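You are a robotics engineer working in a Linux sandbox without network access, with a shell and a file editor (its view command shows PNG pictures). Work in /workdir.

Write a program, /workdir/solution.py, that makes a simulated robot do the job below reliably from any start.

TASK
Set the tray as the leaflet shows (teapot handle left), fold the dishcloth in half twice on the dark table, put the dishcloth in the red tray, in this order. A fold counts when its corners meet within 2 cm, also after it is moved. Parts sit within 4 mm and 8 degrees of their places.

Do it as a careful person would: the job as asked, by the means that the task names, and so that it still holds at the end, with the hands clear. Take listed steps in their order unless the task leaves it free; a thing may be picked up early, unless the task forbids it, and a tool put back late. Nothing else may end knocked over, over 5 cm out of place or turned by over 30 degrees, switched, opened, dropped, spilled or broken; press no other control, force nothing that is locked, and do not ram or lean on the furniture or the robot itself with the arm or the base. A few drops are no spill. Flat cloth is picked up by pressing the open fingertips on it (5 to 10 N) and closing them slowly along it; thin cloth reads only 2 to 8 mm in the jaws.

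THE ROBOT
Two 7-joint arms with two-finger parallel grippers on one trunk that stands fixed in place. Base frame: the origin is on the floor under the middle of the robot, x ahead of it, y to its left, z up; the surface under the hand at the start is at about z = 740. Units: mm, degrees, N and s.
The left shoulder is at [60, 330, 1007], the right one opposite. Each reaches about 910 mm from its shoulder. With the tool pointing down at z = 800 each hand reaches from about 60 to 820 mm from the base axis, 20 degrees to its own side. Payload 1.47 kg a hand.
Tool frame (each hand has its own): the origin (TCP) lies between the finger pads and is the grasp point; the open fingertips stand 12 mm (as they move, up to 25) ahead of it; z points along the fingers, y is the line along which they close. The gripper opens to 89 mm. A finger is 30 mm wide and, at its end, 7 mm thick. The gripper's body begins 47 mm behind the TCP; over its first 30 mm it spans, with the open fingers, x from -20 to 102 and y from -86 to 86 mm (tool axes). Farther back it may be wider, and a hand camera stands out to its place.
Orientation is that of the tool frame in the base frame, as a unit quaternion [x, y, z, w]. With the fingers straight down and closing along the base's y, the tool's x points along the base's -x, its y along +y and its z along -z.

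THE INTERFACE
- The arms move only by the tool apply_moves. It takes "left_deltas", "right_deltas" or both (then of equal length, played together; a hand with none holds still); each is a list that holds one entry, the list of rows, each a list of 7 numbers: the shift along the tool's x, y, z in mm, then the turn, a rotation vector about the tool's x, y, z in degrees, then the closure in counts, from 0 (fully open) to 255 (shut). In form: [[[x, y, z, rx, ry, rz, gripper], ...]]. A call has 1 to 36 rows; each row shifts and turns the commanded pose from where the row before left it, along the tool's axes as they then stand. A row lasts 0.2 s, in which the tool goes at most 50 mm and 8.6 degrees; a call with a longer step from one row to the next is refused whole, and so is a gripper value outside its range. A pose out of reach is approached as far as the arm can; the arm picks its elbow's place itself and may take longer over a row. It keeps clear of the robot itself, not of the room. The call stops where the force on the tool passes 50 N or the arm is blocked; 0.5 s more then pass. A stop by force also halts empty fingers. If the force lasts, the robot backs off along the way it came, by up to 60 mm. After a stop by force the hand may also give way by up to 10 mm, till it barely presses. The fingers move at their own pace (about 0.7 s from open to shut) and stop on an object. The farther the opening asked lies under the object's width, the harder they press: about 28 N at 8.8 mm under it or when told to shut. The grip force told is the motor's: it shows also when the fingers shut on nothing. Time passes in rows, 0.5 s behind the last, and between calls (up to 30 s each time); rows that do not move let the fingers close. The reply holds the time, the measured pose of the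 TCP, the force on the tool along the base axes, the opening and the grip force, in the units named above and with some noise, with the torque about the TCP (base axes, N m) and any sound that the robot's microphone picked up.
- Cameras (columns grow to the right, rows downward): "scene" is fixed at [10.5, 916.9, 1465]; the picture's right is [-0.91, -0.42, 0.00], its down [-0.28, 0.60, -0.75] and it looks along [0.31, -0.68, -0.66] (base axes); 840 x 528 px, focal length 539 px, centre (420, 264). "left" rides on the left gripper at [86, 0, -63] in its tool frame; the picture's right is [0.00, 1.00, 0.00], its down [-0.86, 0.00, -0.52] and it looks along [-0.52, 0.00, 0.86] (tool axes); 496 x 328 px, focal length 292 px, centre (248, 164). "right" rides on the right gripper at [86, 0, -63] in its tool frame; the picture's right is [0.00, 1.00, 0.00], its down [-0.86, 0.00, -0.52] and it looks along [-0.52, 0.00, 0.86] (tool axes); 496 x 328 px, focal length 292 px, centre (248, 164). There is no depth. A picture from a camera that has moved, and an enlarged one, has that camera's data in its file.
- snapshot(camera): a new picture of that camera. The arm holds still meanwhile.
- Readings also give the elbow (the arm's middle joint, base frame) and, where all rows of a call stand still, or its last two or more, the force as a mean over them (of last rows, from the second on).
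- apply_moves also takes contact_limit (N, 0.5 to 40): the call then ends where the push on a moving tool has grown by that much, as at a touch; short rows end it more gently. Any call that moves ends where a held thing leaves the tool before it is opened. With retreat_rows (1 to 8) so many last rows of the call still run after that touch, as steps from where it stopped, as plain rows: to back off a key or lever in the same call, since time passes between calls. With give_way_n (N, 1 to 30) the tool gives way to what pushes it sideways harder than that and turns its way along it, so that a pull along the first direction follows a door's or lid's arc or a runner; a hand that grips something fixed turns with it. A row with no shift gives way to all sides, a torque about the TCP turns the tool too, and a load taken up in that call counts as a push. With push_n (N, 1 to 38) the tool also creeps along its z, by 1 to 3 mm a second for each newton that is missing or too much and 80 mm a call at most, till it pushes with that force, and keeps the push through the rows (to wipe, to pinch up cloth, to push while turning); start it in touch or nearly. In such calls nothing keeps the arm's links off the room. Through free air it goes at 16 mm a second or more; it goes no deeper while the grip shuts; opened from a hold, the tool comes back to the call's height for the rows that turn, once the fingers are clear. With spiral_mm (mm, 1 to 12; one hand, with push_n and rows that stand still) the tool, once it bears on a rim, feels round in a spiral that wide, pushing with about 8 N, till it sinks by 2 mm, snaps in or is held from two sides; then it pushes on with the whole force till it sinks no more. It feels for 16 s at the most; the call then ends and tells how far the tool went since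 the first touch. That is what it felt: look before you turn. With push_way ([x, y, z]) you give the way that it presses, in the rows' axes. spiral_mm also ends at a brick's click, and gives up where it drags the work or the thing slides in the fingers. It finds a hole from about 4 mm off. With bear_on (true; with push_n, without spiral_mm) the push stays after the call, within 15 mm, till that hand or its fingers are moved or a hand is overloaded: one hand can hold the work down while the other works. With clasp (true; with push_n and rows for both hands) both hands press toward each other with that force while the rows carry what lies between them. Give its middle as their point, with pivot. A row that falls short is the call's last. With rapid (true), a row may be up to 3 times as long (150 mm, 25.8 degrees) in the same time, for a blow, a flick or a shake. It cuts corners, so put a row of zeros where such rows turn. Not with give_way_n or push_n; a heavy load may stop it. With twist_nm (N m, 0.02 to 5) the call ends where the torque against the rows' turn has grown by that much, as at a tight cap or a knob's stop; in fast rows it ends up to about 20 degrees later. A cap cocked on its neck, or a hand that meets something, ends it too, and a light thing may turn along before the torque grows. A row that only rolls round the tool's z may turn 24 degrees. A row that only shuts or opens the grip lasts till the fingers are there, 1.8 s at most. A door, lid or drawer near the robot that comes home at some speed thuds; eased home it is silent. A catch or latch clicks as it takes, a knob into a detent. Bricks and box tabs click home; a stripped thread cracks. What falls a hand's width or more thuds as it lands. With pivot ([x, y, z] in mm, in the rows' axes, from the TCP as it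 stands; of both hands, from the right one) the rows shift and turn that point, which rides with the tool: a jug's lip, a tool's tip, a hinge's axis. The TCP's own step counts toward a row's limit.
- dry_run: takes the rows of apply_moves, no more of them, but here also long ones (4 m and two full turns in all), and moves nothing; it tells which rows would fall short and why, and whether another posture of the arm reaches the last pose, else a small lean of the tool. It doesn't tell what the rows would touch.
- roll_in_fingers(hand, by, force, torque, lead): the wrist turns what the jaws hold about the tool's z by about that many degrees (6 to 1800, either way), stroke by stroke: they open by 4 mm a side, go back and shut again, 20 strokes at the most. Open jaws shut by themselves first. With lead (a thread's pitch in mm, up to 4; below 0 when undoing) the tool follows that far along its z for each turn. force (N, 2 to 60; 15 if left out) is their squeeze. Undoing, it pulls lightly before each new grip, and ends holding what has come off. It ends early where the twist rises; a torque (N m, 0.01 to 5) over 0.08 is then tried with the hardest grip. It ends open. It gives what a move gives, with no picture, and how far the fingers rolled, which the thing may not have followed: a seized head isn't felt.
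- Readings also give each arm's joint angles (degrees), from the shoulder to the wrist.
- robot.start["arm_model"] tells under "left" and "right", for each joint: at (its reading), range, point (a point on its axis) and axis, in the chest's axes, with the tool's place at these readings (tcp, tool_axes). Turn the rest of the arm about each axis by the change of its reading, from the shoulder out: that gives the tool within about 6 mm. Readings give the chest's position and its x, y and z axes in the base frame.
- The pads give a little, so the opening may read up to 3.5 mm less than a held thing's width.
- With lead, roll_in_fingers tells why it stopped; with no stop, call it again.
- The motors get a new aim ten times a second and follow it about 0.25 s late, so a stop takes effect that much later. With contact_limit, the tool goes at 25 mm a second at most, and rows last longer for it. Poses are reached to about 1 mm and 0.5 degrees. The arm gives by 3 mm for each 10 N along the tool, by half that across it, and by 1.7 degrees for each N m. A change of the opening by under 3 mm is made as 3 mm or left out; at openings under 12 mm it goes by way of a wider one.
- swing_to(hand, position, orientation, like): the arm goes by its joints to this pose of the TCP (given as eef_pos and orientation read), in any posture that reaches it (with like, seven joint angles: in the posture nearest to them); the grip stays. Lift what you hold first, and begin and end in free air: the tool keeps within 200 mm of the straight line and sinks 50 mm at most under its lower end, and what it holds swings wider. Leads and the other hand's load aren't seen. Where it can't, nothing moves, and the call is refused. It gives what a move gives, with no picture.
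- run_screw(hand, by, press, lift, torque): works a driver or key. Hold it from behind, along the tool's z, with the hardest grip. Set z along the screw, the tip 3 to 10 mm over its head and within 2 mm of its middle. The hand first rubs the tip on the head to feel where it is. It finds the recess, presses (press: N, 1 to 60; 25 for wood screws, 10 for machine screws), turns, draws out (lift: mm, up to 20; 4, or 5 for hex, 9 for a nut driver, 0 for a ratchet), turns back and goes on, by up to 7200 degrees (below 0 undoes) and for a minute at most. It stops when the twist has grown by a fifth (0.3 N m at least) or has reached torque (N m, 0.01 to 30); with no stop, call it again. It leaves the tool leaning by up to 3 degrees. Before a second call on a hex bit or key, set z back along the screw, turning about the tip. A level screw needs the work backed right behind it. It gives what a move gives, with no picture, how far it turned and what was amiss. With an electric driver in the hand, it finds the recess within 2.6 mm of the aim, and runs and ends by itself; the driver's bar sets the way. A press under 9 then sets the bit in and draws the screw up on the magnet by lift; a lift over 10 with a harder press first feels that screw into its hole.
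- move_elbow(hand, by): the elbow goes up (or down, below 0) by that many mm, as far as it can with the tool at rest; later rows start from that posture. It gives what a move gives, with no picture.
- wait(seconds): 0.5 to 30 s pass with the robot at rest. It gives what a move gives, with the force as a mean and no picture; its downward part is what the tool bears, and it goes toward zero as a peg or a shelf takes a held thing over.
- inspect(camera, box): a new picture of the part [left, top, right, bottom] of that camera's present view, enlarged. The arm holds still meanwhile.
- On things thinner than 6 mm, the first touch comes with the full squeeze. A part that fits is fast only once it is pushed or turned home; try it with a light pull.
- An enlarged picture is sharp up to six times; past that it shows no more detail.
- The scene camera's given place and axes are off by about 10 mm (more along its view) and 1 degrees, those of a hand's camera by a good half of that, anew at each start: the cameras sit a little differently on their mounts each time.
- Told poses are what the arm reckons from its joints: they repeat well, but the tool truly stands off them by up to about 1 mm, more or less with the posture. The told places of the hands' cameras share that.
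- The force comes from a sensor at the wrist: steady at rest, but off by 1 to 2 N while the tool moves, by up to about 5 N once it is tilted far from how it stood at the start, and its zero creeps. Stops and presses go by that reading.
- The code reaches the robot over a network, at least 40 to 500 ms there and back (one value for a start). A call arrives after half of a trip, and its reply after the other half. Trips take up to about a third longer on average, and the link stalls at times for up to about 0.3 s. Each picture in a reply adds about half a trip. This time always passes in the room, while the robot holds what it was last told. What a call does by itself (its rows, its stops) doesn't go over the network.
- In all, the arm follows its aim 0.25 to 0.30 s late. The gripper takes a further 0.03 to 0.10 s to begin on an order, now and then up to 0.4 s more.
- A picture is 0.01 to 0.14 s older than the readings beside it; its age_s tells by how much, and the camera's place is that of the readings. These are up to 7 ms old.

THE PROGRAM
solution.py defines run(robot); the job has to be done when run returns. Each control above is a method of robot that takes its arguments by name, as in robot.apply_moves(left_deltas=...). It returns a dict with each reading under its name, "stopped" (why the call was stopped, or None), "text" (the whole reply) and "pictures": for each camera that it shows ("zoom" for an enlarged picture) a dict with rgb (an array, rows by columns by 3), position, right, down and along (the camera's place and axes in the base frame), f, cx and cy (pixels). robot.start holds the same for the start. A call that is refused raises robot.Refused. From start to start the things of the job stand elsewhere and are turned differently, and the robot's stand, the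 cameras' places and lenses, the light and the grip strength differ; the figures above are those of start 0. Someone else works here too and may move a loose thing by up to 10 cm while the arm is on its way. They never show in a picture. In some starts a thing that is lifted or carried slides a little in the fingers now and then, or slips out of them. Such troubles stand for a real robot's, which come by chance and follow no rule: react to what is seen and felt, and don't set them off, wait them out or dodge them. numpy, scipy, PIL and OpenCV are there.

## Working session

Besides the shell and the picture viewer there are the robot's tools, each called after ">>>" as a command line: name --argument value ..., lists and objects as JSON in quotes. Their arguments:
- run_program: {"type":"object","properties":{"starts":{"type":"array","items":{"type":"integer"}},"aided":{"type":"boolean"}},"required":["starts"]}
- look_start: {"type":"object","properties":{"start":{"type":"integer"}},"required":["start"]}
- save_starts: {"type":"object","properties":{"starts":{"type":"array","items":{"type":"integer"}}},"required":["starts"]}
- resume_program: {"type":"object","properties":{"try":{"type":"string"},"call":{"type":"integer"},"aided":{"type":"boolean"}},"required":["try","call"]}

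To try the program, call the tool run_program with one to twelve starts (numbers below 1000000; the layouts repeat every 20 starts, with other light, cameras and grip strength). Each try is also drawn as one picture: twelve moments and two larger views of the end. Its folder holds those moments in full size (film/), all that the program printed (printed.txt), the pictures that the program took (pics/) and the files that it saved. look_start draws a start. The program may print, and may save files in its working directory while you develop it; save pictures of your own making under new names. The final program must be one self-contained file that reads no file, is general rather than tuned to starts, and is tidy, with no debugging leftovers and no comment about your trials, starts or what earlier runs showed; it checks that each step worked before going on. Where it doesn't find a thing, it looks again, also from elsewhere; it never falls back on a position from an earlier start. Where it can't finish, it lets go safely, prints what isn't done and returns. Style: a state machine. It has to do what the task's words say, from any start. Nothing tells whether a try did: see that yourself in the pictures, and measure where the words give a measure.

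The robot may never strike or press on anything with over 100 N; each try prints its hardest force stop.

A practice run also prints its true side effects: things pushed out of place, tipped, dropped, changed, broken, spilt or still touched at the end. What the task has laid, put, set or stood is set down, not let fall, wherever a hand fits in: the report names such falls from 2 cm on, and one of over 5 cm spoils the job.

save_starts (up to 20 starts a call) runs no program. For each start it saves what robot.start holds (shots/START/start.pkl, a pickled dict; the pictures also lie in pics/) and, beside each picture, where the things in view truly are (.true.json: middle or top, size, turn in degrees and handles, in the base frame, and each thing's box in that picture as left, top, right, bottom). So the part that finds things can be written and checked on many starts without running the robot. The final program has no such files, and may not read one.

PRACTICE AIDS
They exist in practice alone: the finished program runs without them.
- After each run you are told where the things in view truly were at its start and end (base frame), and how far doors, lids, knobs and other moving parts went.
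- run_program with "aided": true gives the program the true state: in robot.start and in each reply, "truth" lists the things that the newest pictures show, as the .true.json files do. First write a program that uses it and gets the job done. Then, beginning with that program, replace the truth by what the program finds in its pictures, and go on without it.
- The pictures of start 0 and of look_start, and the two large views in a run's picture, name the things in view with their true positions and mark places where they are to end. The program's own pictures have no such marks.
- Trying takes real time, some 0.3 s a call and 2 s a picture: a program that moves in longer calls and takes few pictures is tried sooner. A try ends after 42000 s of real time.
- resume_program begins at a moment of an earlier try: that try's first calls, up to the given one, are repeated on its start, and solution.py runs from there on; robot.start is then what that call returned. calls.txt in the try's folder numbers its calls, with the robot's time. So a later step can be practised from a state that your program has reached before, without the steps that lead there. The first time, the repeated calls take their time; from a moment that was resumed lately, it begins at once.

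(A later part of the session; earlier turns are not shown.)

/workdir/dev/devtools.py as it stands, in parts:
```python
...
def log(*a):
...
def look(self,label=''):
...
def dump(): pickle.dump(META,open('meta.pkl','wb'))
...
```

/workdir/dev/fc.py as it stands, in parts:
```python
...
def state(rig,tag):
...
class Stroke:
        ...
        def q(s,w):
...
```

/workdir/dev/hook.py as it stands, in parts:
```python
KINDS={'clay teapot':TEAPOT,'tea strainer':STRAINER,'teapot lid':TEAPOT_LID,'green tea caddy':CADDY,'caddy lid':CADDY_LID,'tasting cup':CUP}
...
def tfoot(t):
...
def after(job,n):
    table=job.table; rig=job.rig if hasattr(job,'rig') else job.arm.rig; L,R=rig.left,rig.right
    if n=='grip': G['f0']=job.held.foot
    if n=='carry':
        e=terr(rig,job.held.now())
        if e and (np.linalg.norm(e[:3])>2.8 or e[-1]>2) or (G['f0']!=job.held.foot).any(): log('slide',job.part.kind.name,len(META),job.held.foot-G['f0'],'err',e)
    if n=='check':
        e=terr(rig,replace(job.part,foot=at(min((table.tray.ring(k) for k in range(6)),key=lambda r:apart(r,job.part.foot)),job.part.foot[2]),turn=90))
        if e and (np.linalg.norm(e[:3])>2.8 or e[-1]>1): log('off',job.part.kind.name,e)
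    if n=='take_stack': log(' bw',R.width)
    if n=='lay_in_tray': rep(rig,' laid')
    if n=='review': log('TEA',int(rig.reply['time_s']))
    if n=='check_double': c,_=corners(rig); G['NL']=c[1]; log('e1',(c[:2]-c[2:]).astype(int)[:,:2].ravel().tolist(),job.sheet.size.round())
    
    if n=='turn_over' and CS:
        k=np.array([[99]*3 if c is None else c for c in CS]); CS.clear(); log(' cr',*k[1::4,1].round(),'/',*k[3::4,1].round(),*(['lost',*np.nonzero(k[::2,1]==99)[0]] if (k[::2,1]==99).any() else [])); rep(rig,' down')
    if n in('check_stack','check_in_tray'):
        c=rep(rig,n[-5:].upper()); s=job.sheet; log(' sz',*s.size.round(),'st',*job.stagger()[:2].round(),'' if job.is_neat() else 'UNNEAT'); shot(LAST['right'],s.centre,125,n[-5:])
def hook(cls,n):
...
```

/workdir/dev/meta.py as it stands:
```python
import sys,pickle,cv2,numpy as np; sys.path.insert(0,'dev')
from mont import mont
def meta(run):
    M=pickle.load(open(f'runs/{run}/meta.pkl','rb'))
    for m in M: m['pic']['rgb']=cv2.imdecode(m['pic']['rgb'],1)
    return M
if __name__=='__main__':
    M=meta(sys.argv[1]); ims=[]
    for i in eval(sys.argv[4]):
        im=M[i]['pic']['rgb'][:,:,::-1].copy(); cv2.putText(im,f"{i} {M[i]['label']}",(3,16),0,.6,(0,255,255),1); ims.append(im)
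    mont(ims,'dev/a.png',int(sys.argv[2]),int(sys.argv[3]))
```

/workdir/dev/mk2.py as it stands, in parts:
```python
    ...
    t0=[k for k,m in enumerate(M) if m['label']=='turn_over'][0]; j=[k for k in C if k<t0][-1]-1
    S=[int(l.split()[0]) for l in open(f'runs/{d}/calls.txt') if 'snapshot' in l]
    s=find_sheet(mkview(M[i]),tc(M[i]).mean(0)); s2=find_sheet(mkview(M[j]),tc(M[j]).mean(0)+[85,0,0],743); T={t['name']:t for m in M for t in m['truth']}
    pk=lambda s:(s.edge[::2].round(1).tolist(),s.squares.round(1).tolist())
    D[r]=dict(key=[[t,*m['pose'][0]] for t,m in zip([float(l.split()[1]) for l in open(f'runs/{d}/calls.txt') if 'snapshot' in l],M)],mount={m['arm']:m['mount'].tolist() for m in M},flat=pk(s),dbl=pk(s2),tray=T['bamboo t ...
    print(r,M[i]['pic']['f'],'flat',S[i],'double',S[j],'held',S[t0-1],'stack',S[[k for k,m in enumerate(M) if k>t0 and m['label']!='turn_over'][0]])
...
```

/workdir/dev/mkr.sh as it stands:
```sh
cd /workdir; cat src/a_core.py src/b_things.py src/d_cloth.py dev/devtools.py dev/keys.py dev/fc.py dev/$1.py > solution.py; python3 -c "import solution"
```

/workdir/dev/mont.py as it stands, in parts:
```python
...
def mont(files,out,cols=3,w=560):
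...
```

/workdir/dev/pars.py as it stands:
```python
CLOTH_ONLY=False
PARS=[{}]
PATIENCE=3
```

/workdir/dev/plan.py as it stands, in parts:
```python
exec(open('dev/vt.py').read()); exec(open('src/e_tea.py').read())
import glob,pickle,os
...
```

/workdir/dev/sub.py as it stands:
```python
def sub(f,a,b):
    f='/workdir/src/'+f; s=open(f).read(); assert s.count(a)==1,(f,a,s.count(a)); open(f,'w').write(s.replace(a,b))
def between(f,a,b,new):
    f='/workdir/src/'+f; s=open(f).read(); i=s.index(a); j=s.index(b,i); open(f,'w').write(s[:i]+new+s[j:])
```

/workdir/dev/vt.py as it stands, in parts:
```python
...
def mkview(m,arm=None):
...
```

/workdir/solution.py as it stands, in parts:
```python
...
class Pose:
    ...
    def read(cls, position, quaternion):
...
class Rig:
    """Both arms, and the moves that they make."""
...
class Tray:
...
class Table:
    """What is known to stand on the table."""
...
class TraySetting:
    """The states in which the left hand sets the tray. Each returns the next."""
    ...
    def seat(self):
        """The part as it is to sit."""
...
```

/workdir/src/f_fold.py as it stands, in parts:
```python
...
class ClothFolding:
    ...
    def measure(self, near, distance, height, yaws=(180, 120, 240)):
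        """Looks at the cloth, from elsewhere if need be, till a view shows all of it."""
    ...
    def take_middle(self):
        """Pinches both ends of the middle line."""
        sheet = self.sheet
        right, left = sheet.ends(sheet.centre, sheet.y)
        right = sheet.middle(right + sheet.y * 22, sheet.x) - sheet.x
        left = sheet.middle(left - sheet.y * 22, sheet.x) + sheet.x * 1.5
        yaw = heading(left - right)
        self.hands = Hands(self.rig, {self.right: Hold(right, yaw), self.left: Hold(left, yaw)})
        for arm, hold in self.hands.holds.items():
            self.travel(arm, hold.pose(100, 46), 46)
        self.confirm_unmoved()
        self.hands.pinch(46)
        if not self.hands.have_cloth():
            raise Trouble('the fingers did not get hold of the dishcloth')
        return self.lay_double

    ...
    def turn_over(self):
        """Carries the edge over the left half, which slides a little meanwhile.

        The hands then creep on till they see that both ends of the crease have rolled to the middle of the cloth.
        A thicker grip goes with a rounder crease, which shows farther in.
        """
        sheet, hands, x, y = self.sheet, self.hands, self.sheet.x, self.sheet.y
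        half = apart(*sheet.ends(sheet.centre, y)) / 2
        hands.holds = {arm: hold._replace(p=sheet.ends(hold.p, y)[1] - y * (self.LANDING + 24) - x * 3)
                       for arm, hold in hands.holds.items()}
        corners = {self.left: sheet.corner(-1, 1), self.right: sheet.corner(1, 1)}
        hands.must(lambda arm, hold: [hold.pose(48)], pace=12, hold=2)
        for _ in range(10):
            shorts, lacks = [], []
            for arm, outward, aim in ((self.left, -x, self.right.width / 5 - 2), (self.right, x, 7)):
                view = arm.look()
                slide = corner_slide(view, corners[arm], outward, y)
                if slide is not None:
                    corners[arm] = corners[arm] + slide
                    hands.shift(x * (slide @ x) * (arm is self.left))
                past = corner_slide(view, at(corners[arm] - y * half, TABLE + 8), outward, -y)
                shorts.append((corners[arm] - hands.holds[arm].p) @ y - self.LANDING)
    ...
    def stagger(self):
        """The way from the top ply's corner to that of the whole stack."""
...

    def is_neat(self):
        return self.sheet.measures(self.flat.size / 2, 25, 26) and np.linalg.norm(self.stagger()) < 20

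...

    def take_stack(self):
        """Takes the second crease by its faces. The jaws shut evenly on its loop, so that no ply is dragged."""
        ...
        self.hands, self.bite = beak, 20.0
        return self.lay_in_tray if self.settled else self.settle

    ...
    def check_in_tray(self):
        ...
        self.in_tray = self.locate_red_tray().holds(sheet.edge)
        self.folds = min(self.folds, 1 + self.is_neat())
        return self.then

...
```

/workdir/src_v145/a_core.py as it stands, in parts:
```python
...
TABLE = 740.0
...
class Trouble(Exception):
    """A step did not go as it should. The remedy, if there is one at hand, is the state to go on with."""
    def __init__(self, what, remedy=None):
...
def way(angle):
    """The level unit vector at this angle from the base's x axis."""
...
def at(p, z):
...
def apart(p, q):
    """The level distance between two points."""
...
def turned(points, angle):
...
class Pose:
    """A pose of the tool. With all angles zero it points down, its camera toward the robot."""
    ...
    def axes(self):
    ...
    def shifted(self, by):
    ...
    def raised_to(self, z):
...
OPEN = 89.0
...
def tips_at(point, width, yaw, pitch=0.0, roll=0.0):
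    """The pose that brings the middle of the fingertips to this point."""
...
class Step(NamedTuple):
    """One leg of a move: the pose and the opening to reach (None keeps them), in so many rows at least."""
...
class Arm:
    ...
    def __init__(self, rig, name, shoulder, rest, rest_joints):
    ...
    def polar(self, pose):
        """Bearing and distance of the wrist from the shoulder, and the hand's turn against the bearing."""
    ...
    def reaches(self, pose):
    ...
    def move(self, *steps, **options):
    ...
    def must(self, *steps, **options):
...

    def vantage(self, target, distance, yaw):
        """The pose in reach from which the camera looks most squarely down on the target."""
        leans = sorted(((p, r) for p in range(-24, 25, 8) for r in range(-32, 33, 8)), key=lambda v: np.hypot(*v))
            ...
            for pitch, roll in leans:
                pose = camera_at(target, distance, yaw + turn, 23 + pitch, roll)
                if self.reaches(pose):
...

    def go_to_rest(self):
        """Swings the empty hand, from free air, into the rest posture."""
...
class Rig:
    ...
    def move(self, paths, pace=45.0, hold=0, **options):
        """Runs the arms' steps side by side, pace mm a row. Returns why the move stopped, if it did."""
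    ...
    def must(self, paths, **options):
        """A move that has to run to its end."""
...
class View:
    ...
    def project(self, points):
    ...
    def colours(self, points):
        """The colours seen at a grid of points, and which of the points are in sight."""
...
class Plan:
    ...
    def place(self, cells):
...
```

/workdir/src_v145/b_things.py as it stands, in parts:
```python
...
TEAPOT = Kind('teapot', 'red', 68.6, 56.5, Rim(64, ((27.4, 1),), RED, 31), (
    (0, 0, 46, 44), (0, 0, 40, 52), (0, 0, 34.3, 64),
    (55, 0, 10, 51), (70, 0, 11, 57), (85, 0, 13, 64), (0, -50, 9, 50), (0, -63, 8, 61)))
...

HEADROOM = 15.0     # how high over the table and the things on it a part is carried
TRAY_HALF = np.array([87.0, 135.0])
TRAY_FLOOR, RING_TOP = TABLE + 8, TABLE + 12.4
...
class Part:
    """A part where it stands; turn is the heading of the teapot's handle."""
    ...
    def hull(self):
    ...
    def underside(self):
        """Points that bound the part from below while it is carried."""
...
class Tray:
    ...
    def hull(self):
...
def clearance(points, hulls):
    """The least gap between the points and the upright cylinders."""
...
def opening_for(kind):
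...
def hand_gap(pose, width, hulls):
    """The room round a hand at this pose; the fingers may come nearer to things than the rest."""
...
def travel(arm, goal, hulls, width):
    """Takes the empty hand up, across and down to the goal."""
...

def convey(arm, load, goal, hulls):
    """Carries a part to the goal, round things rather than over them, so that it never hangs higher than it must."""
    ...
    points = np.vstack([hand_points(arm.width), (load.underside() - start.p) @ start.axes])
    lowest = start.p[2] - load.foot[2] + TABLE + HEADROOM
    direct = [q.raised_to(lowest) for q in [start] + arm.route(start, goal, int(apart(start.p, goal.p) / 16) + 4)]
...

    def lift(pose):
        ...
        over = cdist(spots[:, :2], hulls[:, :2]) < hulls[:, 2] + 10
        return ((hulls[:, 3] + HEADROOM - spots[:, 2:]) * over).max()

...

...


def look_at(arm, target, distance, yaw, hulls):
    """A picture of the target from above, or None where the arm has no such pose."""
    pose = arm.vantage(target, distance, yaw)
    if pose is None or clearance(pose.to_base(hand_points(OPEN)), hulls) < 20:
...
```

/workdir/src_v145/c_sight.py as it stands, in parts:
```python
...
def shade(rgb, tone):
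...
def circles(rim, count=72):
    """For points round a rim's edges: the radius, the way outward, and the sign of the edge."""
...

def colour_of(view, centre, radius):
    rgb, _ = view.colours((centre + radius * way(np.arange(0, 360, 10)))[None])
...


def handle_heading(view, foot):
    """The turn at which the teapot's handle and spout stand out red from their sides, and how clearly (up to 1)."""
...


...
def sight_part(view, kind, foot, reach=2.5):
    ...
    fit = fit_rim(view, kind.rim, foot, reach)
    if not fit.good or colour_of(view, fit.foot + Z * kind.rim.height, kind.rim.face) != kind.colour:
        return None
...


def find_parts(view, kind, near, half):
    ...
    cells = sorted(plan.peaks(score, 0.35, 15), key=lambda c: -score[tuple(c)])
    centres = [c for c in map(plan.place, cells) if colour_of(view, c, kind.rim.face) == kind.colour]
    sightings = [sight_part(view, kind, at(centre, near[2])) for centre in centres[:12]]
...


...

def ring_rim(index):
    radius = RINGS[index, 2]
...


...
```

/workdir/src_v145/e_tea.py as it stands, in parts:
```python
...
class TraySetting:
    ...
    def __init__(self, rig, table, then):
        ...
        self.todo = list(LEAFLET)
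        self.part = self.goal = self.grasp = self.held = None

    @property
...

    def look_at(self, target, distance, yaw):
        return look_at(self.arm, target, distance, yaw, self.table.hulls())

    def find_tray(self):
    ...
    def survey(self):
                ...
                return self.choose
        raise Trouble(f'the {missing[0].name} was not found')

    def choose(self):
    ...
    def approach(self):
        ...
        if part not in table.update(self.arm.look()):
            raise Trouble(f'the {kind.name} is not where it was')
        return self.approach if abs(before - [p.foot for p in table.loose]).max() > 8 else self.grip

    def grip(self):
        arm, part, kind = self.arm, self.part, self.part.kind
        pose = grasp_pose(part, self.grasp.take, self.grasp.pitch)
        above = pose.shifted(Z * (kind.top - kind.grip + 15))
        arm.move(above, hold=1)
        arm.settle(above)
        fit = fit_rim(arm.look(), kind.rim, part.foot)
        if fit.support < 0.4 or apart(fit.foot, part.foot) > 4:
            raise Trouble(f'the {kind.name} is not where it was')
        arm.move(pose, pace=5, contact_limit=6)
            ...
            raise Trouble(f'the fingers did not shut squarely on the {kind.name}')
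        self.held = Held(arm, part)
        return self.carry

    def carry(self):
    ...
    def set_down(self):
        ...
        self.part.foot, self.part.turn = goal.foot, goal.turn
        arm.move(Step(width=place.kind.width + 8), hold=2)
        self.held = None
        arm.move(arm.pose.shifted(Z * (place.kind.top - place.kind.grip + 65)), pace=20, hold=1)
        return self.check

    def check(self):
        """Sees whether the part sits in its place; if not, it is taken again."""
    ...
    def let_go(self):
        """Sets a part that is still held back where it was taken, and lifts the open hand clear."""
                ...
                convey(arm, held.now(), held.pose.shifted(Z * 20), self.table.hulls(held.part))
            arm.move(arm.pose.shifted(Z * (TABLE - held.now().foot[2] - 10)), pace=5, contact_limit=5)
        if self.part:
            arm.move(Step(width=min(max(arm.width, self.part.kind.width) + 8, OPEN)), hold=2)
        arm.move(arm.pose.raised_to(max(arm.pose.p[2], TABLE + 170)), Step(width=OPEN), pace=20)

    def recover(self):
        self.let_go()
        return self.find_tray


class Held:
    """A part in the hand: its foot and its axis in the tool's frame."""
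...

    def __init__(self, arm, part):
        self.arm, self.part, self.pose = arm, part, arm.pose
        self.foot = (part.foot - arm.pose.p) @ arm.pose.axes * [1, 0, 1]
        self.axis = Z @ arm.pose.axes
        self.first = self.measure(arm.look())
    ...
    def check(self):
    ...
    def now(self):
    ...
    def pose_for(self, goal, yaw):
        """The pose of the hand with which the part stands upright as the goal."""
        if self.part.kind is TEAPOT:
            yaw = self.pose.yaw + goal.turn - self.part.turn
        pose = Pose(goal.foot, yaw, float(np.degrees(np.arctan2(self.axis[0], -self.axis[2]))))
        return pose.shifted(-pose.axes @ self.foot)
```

```bash
cd /workdir; cat > /tmp/e.py <<'E'
import sys; sys.path.insert(0,'/workdir/dev')
from sub import *
F='f_fold.py'
sub(F,"+ sheet.x * 1.5\n","- sheet.x / 2\n")
sub(F,"- x * 3)","- x * 2)")
sub(F,"self.right.width / 5 - 2), (self.right, x, 7)","self.right.width / 5 - 3.5), (self.right, x, 6)")
between(F,"    def is_neat(self):","    def take_stack(self):",'''    def corner_gap(self):
        """About how far apart the corners lie: plies that are out of line show at the top corner or in the size."""
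        excess = self.sheet.size - self.flat.size / 2 - [0, 2]
        return max(np.linalg.norm(self.stagger()) + 3, 2 * abs(excess).max())

    def check_stack(self):
        self.measure(self.sheet.centre, 330, 9)
        self.folds = 1 + (self.corner_gap() < 20)
        return self.take_stack

''')
sub(F,"return self.lay_in_tray if self.settled else self.settle","return self.settle if self.corner_gap() > 17.5 and self.settled < 2 else self.lay_in_tray")
sub(F,"self.folds = min(self.folds, 1 + self.is_neat())","self.folds = min(self.folds, 1 + (self.corner_gap() < 20))")
E
python3 /tmp/e.py; sed -i "s/'' if job.is_neat() else 'UNNEAT'/'gap',int(job.corner_gap())/" dev/hook.py
cat > /tmp/a.py <<'E'
import sys; sys.path.insert(0,'dev')
from meta import *
ims=[]
for r,ks in (('062_start139',(12,13,15,16)),('089_start158',(10,11,17,21))):
    M=meta(r)
    for k in ks: ims.append(M[k]['pic']['rgb'][:,:,::-1])
    print([t for t in M[ks[1]]['truth'] if t['name']=='clay teapot'],[t for t in M[ks[0]]['truth'] if t['name']=='clay teapot'])
mont(ims,'dev/a.png',4,380)
E
python3 /tmp/a.py; grep -h "TROUBLE carry\|TROUBLE set_down" runs/*/log.txt | sed 's/.* pic [0-9]* //' | cut -c1-4 | sort | uniq -c | tr '\n' ' '
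```

```text
[{'name': 'clay teapot', 'centre': [545.0, 285.0, 774.0], 'size': [117.0, 141.0, 64.0], 'yaw': 166.0, 'tilt': 40, 'foot_top_z': [691.0, 857.0]}] [{'name': 'clay teapot', 'centre': [387.0, 285.0, 772.0], 'size': [117.0, 141.0, 64.0], 'yaw': 164.0, 'tilt': 0, 'foot_top_z': [740.0, 804.0]}]
[{'name': 'clay teapot', 'centre': [406.0, 245.0, 762.0], 'size': [117.0, 141.0, 64.0], 'yaw': -103.0, 'tilt': 55, 'foot_top_z': [670.0, 853.0]}] [{'name': 'clay teapot', 'centre': [392.0, 222.0, 772.0], 'size': [117.0, 141.0, 64.0], 'yaw': -93.0, 'tilt': 0, 'foot_top_z': [740.0, 804.0]}]
      2 36.8       1 37.1       1 37.7       1 39.4       1 39.6       1 40.9       1 43.2       2 48.0       1 48.4       1 48.8       1 50.1       1 55.6       2 58.0       1 58.1       1 [-17       1 [-24       1 [-3.       1 [-4.       1 [-6.       1 [131       1 [73. 
```

View /workdir/dev/a.png

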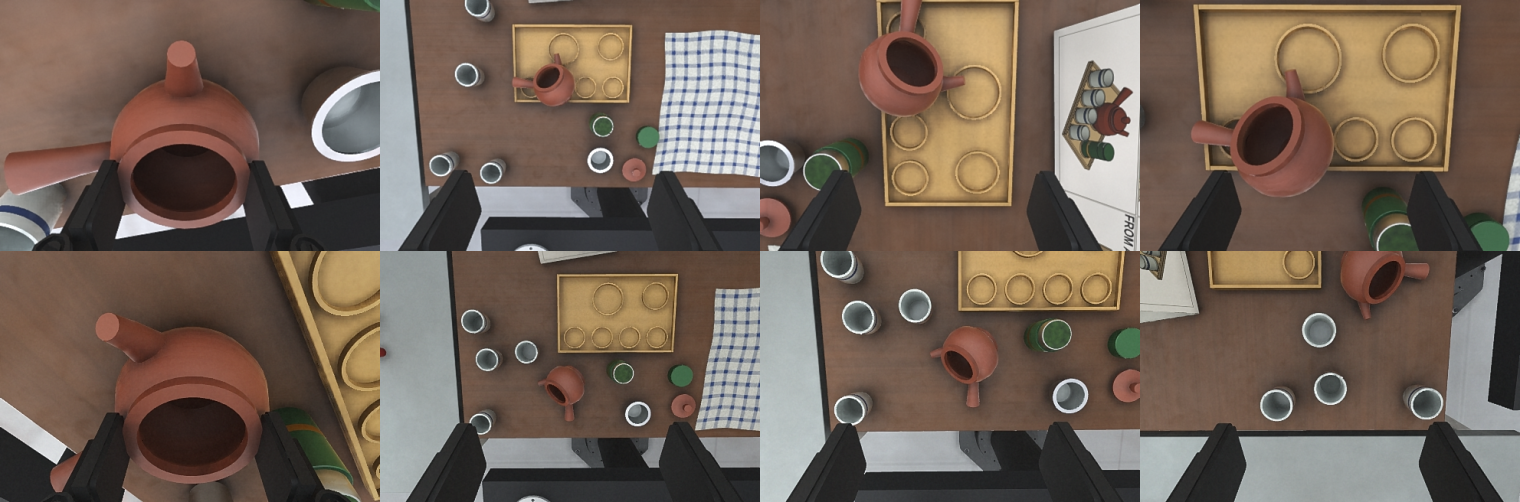

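```bash
cd /workdir; cat > /tmp/e.py <<'E'
import sys; sys.path.insert(0,'/workdir/dev')
from sub import *
A='a_core.py'
sub(A,'''    def vantage(self, target, distance, yaw):
        """The pose in reach from which the camera looks most squarely down on the target."""''','''    def vantage(self, target, distance, yaw, slant=0.0):
        """The pose in reach from which the camera looks down on the target most nearly at this slant."""''')
sub(A,"23 + pitch, roll)","23 - slant + pitch, roll)")
B='b_things.py'
sub(B,"def look_at(arm, target, distance, yaw, hulls):","def look_at(arm, target, distance, yaw, hulls, slant=0.0):")
sub(B,"arm.vantage(target, distance, yaw)","arm.vantage(target, distance, yaw, slant)")
sub('c_sight.py',"def ring_rim(index):",'''class Tipped(NamedTuple):
    """The centre of a tipped part's rim, the heading toward which it has tipped, and by how much."""
    centre: np.ndarray
    toward: float
    tilt: float

    @property
    def axis(self):
        return turned([np.sin(np.radians(self.tilt)), 0, np.cos(np.radians(self.tilt))], self.toward)


def rim_contrast(views, rim, guesses):
    """How clearly the views that face it show a rim at each guess (x, y, z, toward, tilt): 1 at best."""
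    radius, outward, sign = circles(rim, 24 // len(rim.edges))
    frames = Rotation.from_euler('ZY', guesses[:, 3:], degrees=True).as_matrix().transpose(0, 2, 1)
    points = guesses[:, None, :3] + np.vstack([outward * (radius + side)[:, None] for side in (1.6, -1.6)]) @ frames
    total, weights = 0.0, 0.5
    for view in views:
        sight = view.told_place - guesses[:, :3]
        facing = (sight * frames[:, 2]).sum(1) / np.linalg.norm(sight, axis=1)
        rgb, seen = view.colours(points)
        weight = np.clip(4 * facing - 1, 0, 1) * seen.all(1)
        steps = np.tanh(np.subtract(*np.split(shade(rgb, rim.tone), 2, axis=1)) * sign / 0.12)
        total, weights = total + weight * steps.mean(1), weights + weight
    return total / weights


def find_tipped(views, kind, near, half, taken):
    """The tipped part of this kind within half of near, by ever finer guesses at its rim; or None."""
    rim, draw = kind.rim, np.random.default_rng(0)
    low, high = [near[0] - half, near[1] - half, -6, -180, 15], [near[0] + half, near[1] + half, 18, 180, 100]
    guesses = draw.uniform(low, high, (int(14 * half ** 2), 5))
    tilts = np.radians(guesses[:, 4])
    guesses[:, 2] += TABLE + rim.height * np.cos(tilts) + rim.edges[-1][0] * np.sin(tilts)
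    for spread in (1, 0.7, 0.5, 0.3, 0.2, 0.1, 0):
        scores = np.concatenate([rim_contrast(views, rim, some) * (cdist(some[:, :2], taken[:, :2]) > taken[:, 2]).all(1)
                                 for some in np.array_split(guesses, len(guesses) // 5000 + 1)])
        guesses = np.repeat(guesses[np.argsort(-scores)[:500]], 20, axis=0)
        guesses += draw.normal(size=guesses.shape) * spread * [2, 2, 2, 10, 8]
    best = Tipped(guesses[0, :3], *guesses[0, 3:])
    return best if scores.max() > 0.4 else None


def ring_rim(index):''')
E='e_tea.py'
sub(E,"""        self.part = self.goal = self.grasp = self.held = None
""","""        self.part = self.grasp = self.held = self.tipped = None
        self.vacated = []       # the spots of the table from which parts were taken
        self.lost = None        # where the part in hand slipped away
""")
sub(E,"""    def look_at(self, target, distance, yaw):
        return look_at(self.arm, target, distance, yaw, self.table.hulls())
""","""    def look_at(self, target, distance, yaw, slant=0.0):
        return look_at(self.arm, target, distance, yaw, self.table.hulls(), slant)
""")
sub(E,"""        raise Trouble(f'the {missing[0].name} was not found')
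""",'''        if self.lost is not None and self.place.kind in missing:
            return self.seek_tipped
        raise Trouble(f'the {missing[0].name} was not found')

    def seek_tipped(self):
        """Looks aslant for a part that has slipped and tipped: first where it left the hand, then round the tray."""
        table, kind = self.table, self.place.kind
        taken = np.vstack([table.leaflet.hull()] + [part.hull() for part in table.parts])

        def seek(spot, distance, yaws, half):
            views = [self.look_at(spot, distance, yaw % 360, 38) for yaw in yaws]
            return find_tipped([view for view in views if view], kind, spot, half, taken)

        for spot in [self.lost] + [table.tray.centre + at(shift, 0) for shift, *_ in self.SURVEY[:3]]:
            self.arm.go_to_rest()
            tipped = seek(at(spot, TABLE + 30), 340, (45, 135, 225, 315), 160)
            self.tipped = tipped and seek(tipped.centre, 260, np.add(tipped.toward, (140, 180, 220)), 25)
            if self.tipped:
                self.part = Part(kind, at(self.tipped.centre, TABLE + 25), self.tipped.toward + 45)
                table.parts.append(self.part)
                return self.roll_back if kind is TEAPOT else self.take_tipped
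        raise Trouble(f'the {kind.name} was not found')

    def roll_back(self):
        """Puts the shut fingers into the teapot's mouth and rolls it back onto its foot."""
        arm, (centre, toward, tilt) = self.arm, self.tipped
        poses = [tips_at(centre + way(toward) * tilt / 9 + Z * (tilt / 3 - 15), 0, toward + side) for side in (90, 270)]
        mouth = min(poses, key=lambda pose: abs(arm.polar(pose)[2] - 180))
        travel(arm, mouth.shifted(Z * 45), self.table.hulls(), width=0)
        arm.must(mouth, pace=5, contact_limit=5)
        arm.move(mouth.shifted(-way(toward) * 1.45 * tilt - Z * tilt / 5), pace=3, contact_limit=6)
        arm.move(arm.pose.shifted(Z * 25), pace=4)
        return self.recover

    def take_tipped(self):
        """Grips a tipped part across its axis, leaning so that the hand can turn it upright."""
        arm, part, kind, (centre, toward, tilt) = self.arm, self.part, self.part.kind, self.tipped
        foot, width = centre - self.tipped.axis * kind.rim.height, opening_for(kind)
        tips = foot + self.tipped.axis * kind.grip - Z * tilt / 11
        poses = [tips_at(tips, kind.width, toward + side, share * tilt)
                 for side, share in ((180, -0.3), (180, -0.15), (0, 0.55), (0, 0.4), (180, 0))]
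        poses = [pose for pose in poses if arm.reaches(pose) and hand_gap(pose, width, self.table.hulls(part)) > 0]
        if not poses:
            raise Trouble(f'there is no room or reach to stand the {kind.name} up')
        travel(arm, poses[0].shifted(Z * 55), self.table.hulls(), width=width)
        part.foot = foot
        self.shut_on(poses[0], self.tipped.axis)
        return self.park

    def park(self):
        """Stands a part that may sit askew in the fingers on a free spot, from which it can be taken squarely."""
        arm, held, part = self.arm, self.held, self.part
        hulls, width = self.table.hulls(part), opening_for(part.kind)
        goals = [(replace(part, foot=spot, turn=part.turn + turn), arm.pose.yaw + turn)
                 for spot in self.vacated for turn in range(-180, 180, 20)]
        poses = [held.pose_for(goal, yaw) for goal, yaw in goals if clearance(goal.underside(), hulls) > 15.5]
        poses = [pose for pose in poses if arm.reaches(pose) and arm.polar(pose)[1] > 220]
        pose = max(poses, key=lambda q: min(hand_gap(q, width, hulls), 10) - apart(q.p, arm.pose.p) / 100
                   - abs(arm.polar(q)[2] - 180) / 60)
        arm.must(arm.pose.shifted(Z * 25), pace=10)
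        if abs(pose.pitch - arm.pose.pitch) > 1:
            arm.must(replace(arm.pose.shifted(Z * 10), pitch=pose.pitch))
        convey(arm, held.now(), pose.shifted(Z * 30), hulls, headroom=30)
        arm.move(pose.shifted(-Z * 20), pace=3, contact_limit=4)
        held.check()
        arm.move(Step(width=width, rows=4), hold=3)
        self.held, self.lost = None, pose.p
        arm.move(arm.pose.shifted(Z * 40 - pose.axes[:, 2] * 40), pace=10)
        return self.recover
''')
sub(E,"""            raise Trouble(f'the {kind.name} is not where it was')
        arm.move(pose, pace=5, contact_limit=6)
""","""            raise Trouble(f'the {kind.name} is not where it was')
        self.shut_on(pose)
        if self.lost is not None and clearance(part.underside(), self.table.tray.hull()) < 0:
            return self.park
        if part.foot[2] < TABLE + 1:
            self.vacated.append(part.foot)
        return self.carry

    def shut_on(self, pose, axis=Z):
        arm, kind = self.arm, self.part.kind
        arm.move(pose, pace=5, contact_limit=6)
""")
sub(E,"""        self.held = Held(arm, part)
        return self.carry
""","""        self.held = Held(arm, self.part, axis)
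""")
sub(E,"""        arm.move(Step(width=place.kind.width + 8), hold=2)
        self.held = None
""","""        arm.move(Step(width=place.kind.width + 8), hold=2)
        self.held = self.lost = None
""")
sub(E,"""            arm.move(arm.pose.shifted(Z * (TABLE - held.now().foot[2] - 10)), pace=5, contact_limit=5)
""","""            arm.move(arm.pose.shifted(Z * (TABLE - held.now().foot[2] - 10)), pace=5, contact_limit=5)
        if held:
            self.lost = held.now().foot
""")
sub(E,"""        if self.part:
            arm.move(Step(width=min(""","""        if self.part and arm.asked > 0:
            arm.move(Step(width=min(""")
sub(E,"""        self.let_go()
        return self.find_tray
""","""        self.let_go()
        self.arm.go_to_rest()
        return self.find_tray
""")
sub(E,"arm.pose.raised_to(max(arm.pose.p[2], TABLE + 170)), Step(width=OPEN)","arm.pose.raised_to(max(arm.pose.p[2], TABLE + 230)), Step(width=OPEN)")
sub(E,"    def __init__(self, arm, part):","    def __init__(self, arm, part, axis):")
sub(E,"self.axis = Z @ arm.pose.axes","self.axis = axis @ arm.pose.axes")
sub(E,"""        pose = Pose(goal.foot, yaw, float(np.degrees(np.arctan2(self.axis[0], -self.axis[2]))))
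""","""        pose = Pose(goal.foot, yaw, float(np.clip(np.degrees(np.arctan2(self.axis[0], -self.axis[2])), -35, 62)))
""")
sub(E,'''"""The pose of the hand with which the part stands upright as the goal."""''','''"""The pose of the hand with which the part stands as the goal, as upright as the hand can hold it."""''')
sub(B,"""HEADROOM = 15.0     # how high over the table and the things on it a part is carried
""","")
sub(B,"def convey(arm, load, goal, hulls):","def convey(arm, load, goal, hulls, headroom=15.0):")
sub(B,"TABLE + HEADROOM","TABLE + headroom")
sub(B,"+ HEADROOM -","+ headroom -")
E
python3 /tmp/e.py; sh dev/mk.sh; for r in 145_start25 145_start32 089_start158 062_start139; do grep "TROUBLE carry" runs/$r/log.txt | grep -o "[0-9]* pic [0-9]*"; done; sed -n '1,3p' runs/145_start25/calls.txt; awk '$2>268 && $2<280' runs/145_start25/calls.txt; awk '$2>218 && $2<228' runs/145_start32/calls.txt; awk '$2>58 && $2<68' runs/089_start158/calls.txt; awk '$2>66 && $2<76' runs/062_start139/calls.txt; cat dev/vt.py | head -20 | cut -c1-200
```

```text
273 pic 54
222 pic 36
62 pic 11
70 pic 13
1 3.5 s swing_to
2 7.1 s swing_to
3 10.7 s apply_moves
160 269.6 s apply_moves
161 269.6 s snapshot
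162 273.6 s apply_moves
163 275.0 s apply_moves
164 277.2 s apply_moves
98 219.0 s apply_moves
99 219.4 s snapshot
100 222.2 s apply_moves
101 223.9 s apply_moves
102 226.7 s apply_moves
23 58.1 s apply_moves
24 60.1 s apply_moves
25 60.4 s snapshot
26 62.9 s apply_moves
27 64.6 s apply_moves
28 66.7 s apply_moves
32 70.0 s apply_moves
33 71.4 s apply_moves
34 73.2 s apply_moves
import sys,time; sys.path.insert(0,'dev')
for f in ('a_core','b_things','c_sight','d_cloth'): exec(open(f'src/{f}.py').read())
from meta import meta
KINDS={'clay teapot':TEAPOT,'tea strainer':STRAINER,'teapot lid':TEAPOT_LID,'green tea caddy':CADDY,'caddy lid':CADDY_LID,'tasting cup':CUP}
class A: pass
def mkview(m,arm=None):
    a=A(); a.pose=Pose.read(*m['pose']); a.width=m['width']; a.mount=m['mount']; v=View(m['pic'],a)
    if arm: v.arm=arm
    return v
def tfoot(t):
    f=at(t['centre'],t['foot_top_z'][0]); return f+turned([12.8,26.7,0],t['yaw']) if t['name']=='clay teapot' else f
def R1(x): return np.round(x,1).tolist()
def tc(m):
    t=[t for t in m['truth'] if t['name']=='dishcloth']; return np.array(t[0]['own_corners'])[[1,0,2,3]] if t else None
```

```bash
cd /workdir; cat > dev/mk3.py <<'E'
exec(open('dev/vt.py').read())
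import os
D=eval(open('dev/rd3.txt').read()) if os.path.exists('dev/rd3.txt') else {}
for a in sys.argv[1:]:
    r,call=a.split(':'); d=r.replace('_','_start'); M=meta(d); C=[l.split() for l in open(f'runs/{d}/calls.txt')][:int(call)]
    n=sum('snapshot' in c for c in C); T={t['name']:t for m in M[:n] for t in m['truth']}
    first={(t['name'],*np.round(tfoot(t)/5)):tfoot(t).tolist() for m in M[:9] for t in m['truth'] if t['name'] in KINDS}
    D[float(C[-1][1])]=dict(mount=M[n-1]['mount'].tolist(),tray=T['bamboo tea tray']['centre'],done=sum(m['label']=='check' for m in M[:n]),spots=list(first.values()))
    print(a,C[-1],D[float(C[-1][1])]['done'])
open('dev/rd3.txt','w').write(repr(D))
E
cat > dev/t0.py <<'E'
def tea_of(rig):
    d=RD[min(RD,key=lambda t:abs(t+1-rig.reply['time_s']))]; t=Table(); t.tray=Tray(at(d['tray'],TABLE)); job=TraySetting(rig,t,None)
    rig.left.mount=np.array(d['mount']); rig.left.calibrated=True; job.vacated=list(np.array(d['spots']))
    for k in range(d['done']): p=job.seat(); p.placed=True; t.parts.append(p); job.todo.pop(0)
    job.lost=rig.left.pose.p; return job
def tilts(rig): return [(t['name'][-6:],np.round(t['centre']).tolist(),t['tilt']) for t in rig.truth or [] if t['name'] in KINDS and t.get('tilt',0)>3]
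def tgo(job,state,steps=40):
    n=len(job.todo); bad=0; rig=job.arm.rig; seq=[]
    while state and len(job.todo)==n and bad<2 and len(seq)<steps:
        name=state.__name__; seq.append(name)
        try: state=state()
        except Trouble as e: state=e.remedy or job.recover; bad+=1
        if name=='seek_tipped' and job.tipped: log(name,job.tipped.centre,job.tipped.toward,job.tipped.tilt,tilts(rig))
        if name in('roll_back','park','take_tipped'): rig.left.look(name); log(name,rig.left.width,rig.left.pose.pitch,tilts(rig))
    log(*[s[:5] for s in seq],'OK' if len(job.todo)<n else 'FAIL')
_ft=find_tipped
def find_tipped(views,kind,*a):
    import time; t=time.process_time(); r=_ft(views,kind,*a); log(' ft',len(views),int(time.process_time()-t),r and int(100*rim_contrast(views,kind.rim,np.array([[*r.centre,r.toward,r.tilt]]))[0])); return r
def run(robot):
    import traceback
    rig=Rig(robot); rig.truth=[]; rig.reply=robot.wait(seconds=.5)
    for a in (rig.left,rig.right): a.asked=a.width
    try: exp(rig)
    except Exception: log(traceback.format_exc()[-350:])
    finally: dump()
E
cat > dev/tt.sh <<'E'
cd /workdir; (cat src/[a-g]_*.py dev/devtools.py dev/pars.py dev/hook.py dev/t0.py; printf "RD="; cat dev/rd3.txt; echo; echo "def exp(rig):"; echo "    job=tea_of(rig); L,R=rig.left,rig.right; $1") > solution.py; python3 -c "import solution"
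E
python3 dev/mk3.py 145_25:162 145_32:100 089_158:26 062_139:32; sh dev/tt.sh "tgo(job,job.recover)"
```

```text
145_25:162 ['162', '273.6', 's', 'apply_moves'] 7
145_32:100 ['100', '222.2', 's', 'apply_moves'] 4
089_158:26 ['26', '62.9', 's', 'apply_moves'] 0
062_139:32 ['32', '70.0', 's', 'apply_moves'] 0
```

>>> resume_program --try "089_start158" --call 26 --aided true

```text
start 158: the program ran to its end; ended at 331 s after 122 calls; force stops 0; side effects: none; picture: runs/154_start158/film.png
truly, at the start (base frame, mm): clay teapot middle [393.0, 223.0, 772.0], turned -93.0 degrees; tea strainer middle [355.0, 73.0, 758.0], turned 76.0 degrees; teapot lid middle [366.0, -45.0, 756.0], turned 94.0 degrees; green tea caddy middle [455.0, 119.0, 775.0], turned 0.0 degrees; caddy lid middle [442.0, -32.0, 750.0], turned 90.0 degrees; tasting cup middle [500.0, 327.0, 765.0], turned 2.0 degrees; tasting cup middle [337.0, 438.0, 765.0], turned -24.0 degrees; tasting cup middle [567.0, 440.0, 765.0], turned 68.0 degrees; tasting cup middle [484.0, 415.0, 765.0], turned -104.0 degrees; dishcloth middle [469.0, -234.0, 741.0], its own corners [[301.0, -83.0, 741.0], [287.0, -356.0, 741.0], [630.0, -379.0, 741.0], [643.0, -105.0, 742.0]], 100% lying open; dark table top [630.0, -100.0, 740.0], turned -90.0 degrees; towel basket top [500.0, -500.0, 745.0], turned -90.0 degrees; bamboo tea tray middle [585.0, 125.0, 748.0], turned -90.0 degrees; tea tray leaflet middle [824.0, 104.0, 873.0], turned -81.0 degrees; red tray middle [500.0, -500.0, 755.0], turned -90.0 degrees
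truly, at the end (base frame, mm): clay teapot middle [631.0, 172.0, 780.0], turned -179.0 degrees; tea strainer middle [355.0, 73.0, 758.0], turned 76.0 degrees; teapot lid middle [366.0, -45.0, 756.0], turned 94.0 degrees; green tea caddy middle [455.0, 119.0, 775.0], turned 0.0 degrees; caddy lid middle [442.0, -32.0, 750.0], turned 90.0 degrees; tasting cup middle [500.0, 327.0, 765.0], turned 2.0 degrees; tasting cup middle [337.0, 438.0, 765.0], turned -24.0 degrees; tasting cup middle [567.0, 440.0, 765.0], turned 68.0 degrees; tasting cup middle [484.0, 415.0, 765.0], turned -104.0 degrees; dishcloth middle [469.0, -234.0, 741.0], its own corners [[301.0, -83.0, 741.0], [287.0, -356.0, 741.0], [630.0, -379.0, 741.0], [643.0, -105.0, 742.0]], 100% lying open; dark table top [630.0, -100.0, 740.0], turned -90.0 degrees; towel basket top [500.0, -500.0, 745.0], turned -90.0 degrees; bamboo tea tray middle [585.0, 125.0, 748.0], turned -90.0 degrees; tea tray leaflet middle [824.0, 104.0, 873.0], turned -81.0 degrees; red tray middle [500.0, -500.0, 755.0], turned -90.0 degrees
```

>>> resume_program --try "145_start25" --call 162 --aided true

```text
start 25: the program ran to its end; ended at 473 s after 99 calls; force stops 0; side effects: none; picture: runs/155_start25/film.png
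truly, at the start (base frame, mm): clay teapot middle [386.0, 216.0, 772.0], turned -7.0 degrees; tea strainer middle [338.0, 55.0, 758.0], turned 78.0 degrees; teapot lid middle [352.0, -30.0, 756.0], turned 93.0 degrees; green tea caddy middle [577.0, -61.0, 775.0], turned 97.0 degrees; caddy lid middle [438.0, 27.0, 750.0], turned 71.0 degrees; tasting cup middle [504.0, 313.0, 765.0], turned 44.0 degrees; tasting cup middle [345.0, 348.0, 765.0], turned 137.0 degrees; tasting cup middle [607.0, 304.0, 765.0], turned -170.0 degrees; tasting cup middle [635.0, 379.0, 765.0], turned -80.0 degrees; dishcloth middle [478.0, -239.0, 741.0], its own corners [[303.0, -96.0, 741.0], [302.0, -369.0, 741.0], [645.0, -376.0, 741.0], [646.0, -103.0, 742.0]], 100% lying open; dark table top [630.0, -100.0, 740.0], turned -90.0 degrees; towel basket top [500.0, -500.0, 745.0], turned -90.0 degrees; bamboo tea tray middle [585.0, 125.0, 748.0], turned -90.0 degrees; red tray middle [500.0, -500.0, 755.0], turned -90.0 degrees
truly, at the end (base frame, mm): clay teapot middle [627.0, 158.0, 780.0], turned -178.0 degrees; tea strainer middle [615.0, 130.0, 796.0], turned 101.0 degrees; teapot lid middle [615.0, 130.0, 823.0], turned 125.0 degrees; green tea caddy middle [627.0, 22.0, 783.0], turned 100.0 degrees; caddy lid middle [627.0, 22.0, 814.0], turned 74.0 degrees; tasting cup middle [531.0, 74.0, 773.0], turned -53.0 degrees; tasting cup middle [345.0, 348.0, 765.0], turned 137.0 degrees; tasting cup middle [535.0, 10.0, 773.0], turned 113.0 degrees; tasting cup middle [501.0, 367.0, 764.0], turned 82.0 degrees; dishcloth middle [478.0, -239.0, 741.0], its own corners [[303.0, -96.0, 741.0], [302.0, -369.0, 741.0], [645.0, -376.0, 741.0], [646.0, -103.0, 742.0]], 100%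 lying open; dark table top [630.0, -100.0, 740.0], turned -90.0 degrees; towel basket top [500.0, -500.0, 745.0], turned -90.0 degrees; bamboo tea tray middle [582.0, 108.0, 748.0], turned -87.0 degrees; red tray middle [500.0, -500.0, 755.0], turned -90.0 degrees; tea tray leaflet middle [850.0, 78.0, 873.0], turned -89.0 degrees
```

```bash
cd /workdir; cat runs/154*/log.txt runs/155*/log.txt | cut -c1-250
```

```text
 ft 4 4 67
 ft 3 0 85
seek_tipped [409.3, 260.4, 800.4] 135.3 59.1 [('teapot', [406.0, 245.0, 762.0], 55)]
roll_back 0.0 0.1 []
park 83.7 0.0 []
recov find_ find_ measu surve seek_ roll_ recov find_ find_ measu surve choos appro grip park recov find_ find_ measu surve choos appro grip carry set_d check OK
 ft 4 4 65
 ft 3 0 54
seek_tipped [540.7, 198.1, 772.4] -6.6 77.1 [('ng cup', [501.0, 367.0, 764.0], 88)]
TROUBLE take_tipped there is no room or reach to stand the cup up 372 pic 22 88.8 88.8 [9.7, 124.1, 17.0, 0]
take_tipped 88.8 -14.9 [('ng cup', [501.0, 367.0, 764.0], 88)]
 ft 4 3 65
 ft 3 0 63
seek_tipped [513.8, 198.9, 760.6] -169.0 96.2 [('ng cup', [501.0, 367.0, 764.0], 88)]
TROUBLE take_tipped there is no room or reach to stand the cup up 472 pic 45 88.8 88.8 [-17.2, 124.9, 17.0, 0]
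take_tipped 88.8 -23.0 [('ng cup', [501.0, 367.0, 764.0], 88)]
recov find_ find_ measu surve seek_ take_ recov find_ find_ measu surve seek_ take_ FAIL
```

```bash
cd /workdir; cat > /tmp/e.py <<'E'
import sys; sys.path.insert(0,'/workdir/dev')
from sub import *
C='c_sight.py'
between(C,"def colour_of(","def handle_heading(",'''def has_colour(view, points, colour):
    """For each row of points, whether it shows in this colour."""
    red, green, blue = np.median(view.colours(points)[0], axis=1).T + 4
    is_green, is_red = (green > 1.1 * red) & (green > 1.05 * blue), red > 1.25 * green
    return {'green': is_green, 'red': is_red, 'white': ~is_green & ~is_red & (blue > 0.72 * red)}[colour]


def has_face(view, centre, kind):
    """Whether a level rim round this centre has the colour of the kind."""
    return has_colour(view, (centre + kind.rim.face * way(np.arange(0, 360, 10)))[None], kind.colour)[0]


''')
sub(C,"colour_of(view, fit.foot + Z * kind.rim.height, kind.rim.face) != kind.colour","not has_face(view, fit.foot + Z * kind.rim.height, kind)")
sub(C,"colour_of(view, c, kind.rim.face) == kind.colour","has_face(view, c, kind)")
between(C,"def rim_contrast(","def find_tipped(",'''def rim_contrast(views, kind, guesses):
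    """How clearly the views that face it show the kind's rim at each guess (x, y, z, toward, tilt): 1 at best."""
    rim, centres = kind.rim, guesses[:, None, :3]
    radius, outward, sign = circles(rim, 24 // len(rim.edges))
    frames = Rotation.from_euler('ZY', guesses[:, 3:], degrees=True).as_matrix().transpose(0, 2, 1)
    points = centres + np.vstack([outward * (radius + side)[:, None] for side in (1.6, -1.6)]) @ frames
    inside = centres + (outward[::3] * rim.face * 0.7) @ frames
    total, weights = 0.0, 0.5
    for view in views:
        sight = view.told_place - guesses[:, :3]
        facing = (sight * frames[:, 2]).sum(1) / np.linalg.norm(sight, axis=1)
        rgb, seen = view.colours(points)
        weight = np.clip(4 * facing - 1, 0, 1) * seen.all(1)
        steps = np.tanh(np.subtract(*np.split(shade(rgb, rim.tone), 2, axis=1)) * sign / 0.12)
        total, weights = total + weight * steps.mean(1) * has_colour(view, inside, kind.colour), weights + weight
    return total / weights


''')
sub(C,"rim_contrast(views, rim, some)","rim_contrast(views, kind, some)")
E
python3 /tmp/e.py; sed -i 's/rim_contrast(views,kind.rim/rim_contrast(views,kind/' dev/t0.py; cat > dev/ft.py <<'E'
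exec(open('dev/vt.py').read())
M=meta(sys.argv[1].replace('_','_start')); i,n=int(sys.argv[2]),int(sys.argv[3]); V=[mkview(m) for m in M[i:i+n]]
T={(t['name'],*np.round(np.array(t['centre'])/8)):t for m in M[i-3:i+n] for t in m['truth'] if t['name'] in KINDS}
bad=[t for t in T.values() if t.get('tilt',0)>10][0]; kind=KINDS[bad['name']]
taken=np.vstack([Part(KINDS[t['name']],tfoot(t),t['yaw']-90).hull() for t in T.values() if t.get('tilt',0)<=10])
r=find_tipped(V,kind,np.array(bad['centre'])+[20,-50,0],160,taken); print(bad,r,r and rim_contrast(V,kind,np.array([[*r.centre,r.toward,r.tilt]])))
ims=[]
for v in V:
    im=v.rgb[:,:,::-1].astype(np.uint8).copy()
    if r:
        P=r.centre+Rotation.from_euler('ZY',[r.toward,r.tilt],degrees=True).apply(way(np.arange(0,360,20.))*kind.rim.edges[-1][0])
        for p in v.project(P): cv2.circle(im,tuple(int(q) for q in p),1,(255,0,255),-1)
    ims.append(im)
mont(ims,'dev/a.png',4,380)
E
python3 dev/ft.py 155_25 15 4
```

```text
{'name': 'tasting cup', 'centre': [501.0, 367.0, 764.0], 'size': [49.0, 48.0, 50.0], 'yaw': 82.0, 'tilt': 88, 'foot_top_z': [731.0, 797.0]} None NoneTraceback (most recent call last):
  File "/workdir/dev/ft.py", line 14, in <module>
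    mont(ims,'dev/a.png',4,380)
    ^^^^
NameError: name 'mont' is not defined
```

View /workdir/dev/a.png

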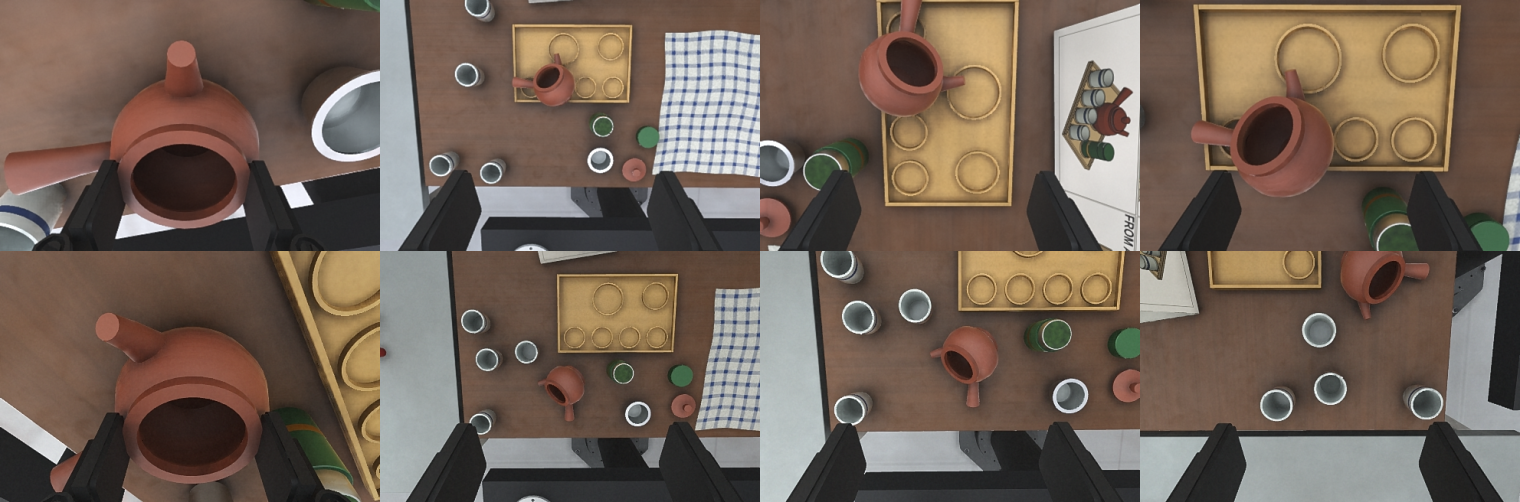

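```bash
cd /workdir; sed -i '1a from mont import mont' dev/ft.py; sed -i 's/> 0.4 else None\n\n\ndef ring//' src/c_sight.py; sed -i 's/return best if scores.max() > 0.4 else None/return best if scores.max() > 0.25 else None/' src/c_sight.py; python3 dev/ft.py 155_25 15 4
```

```text
{'name': 'tasting cup', 'centre': [501.0, 367.0, 764.0], 'size': [49.0, 48.0, 50.0], 'yaw': 82.0, 'tilt': 88, 'foot_top_z': [731.0, 797.0]} Tipped(centre=array([372.14521177, 349.26396547, 801.42690811]), toward=np.float64(58.91749134875711), tilt=np.float64(34.14476642760557)) [0.37881651]
```

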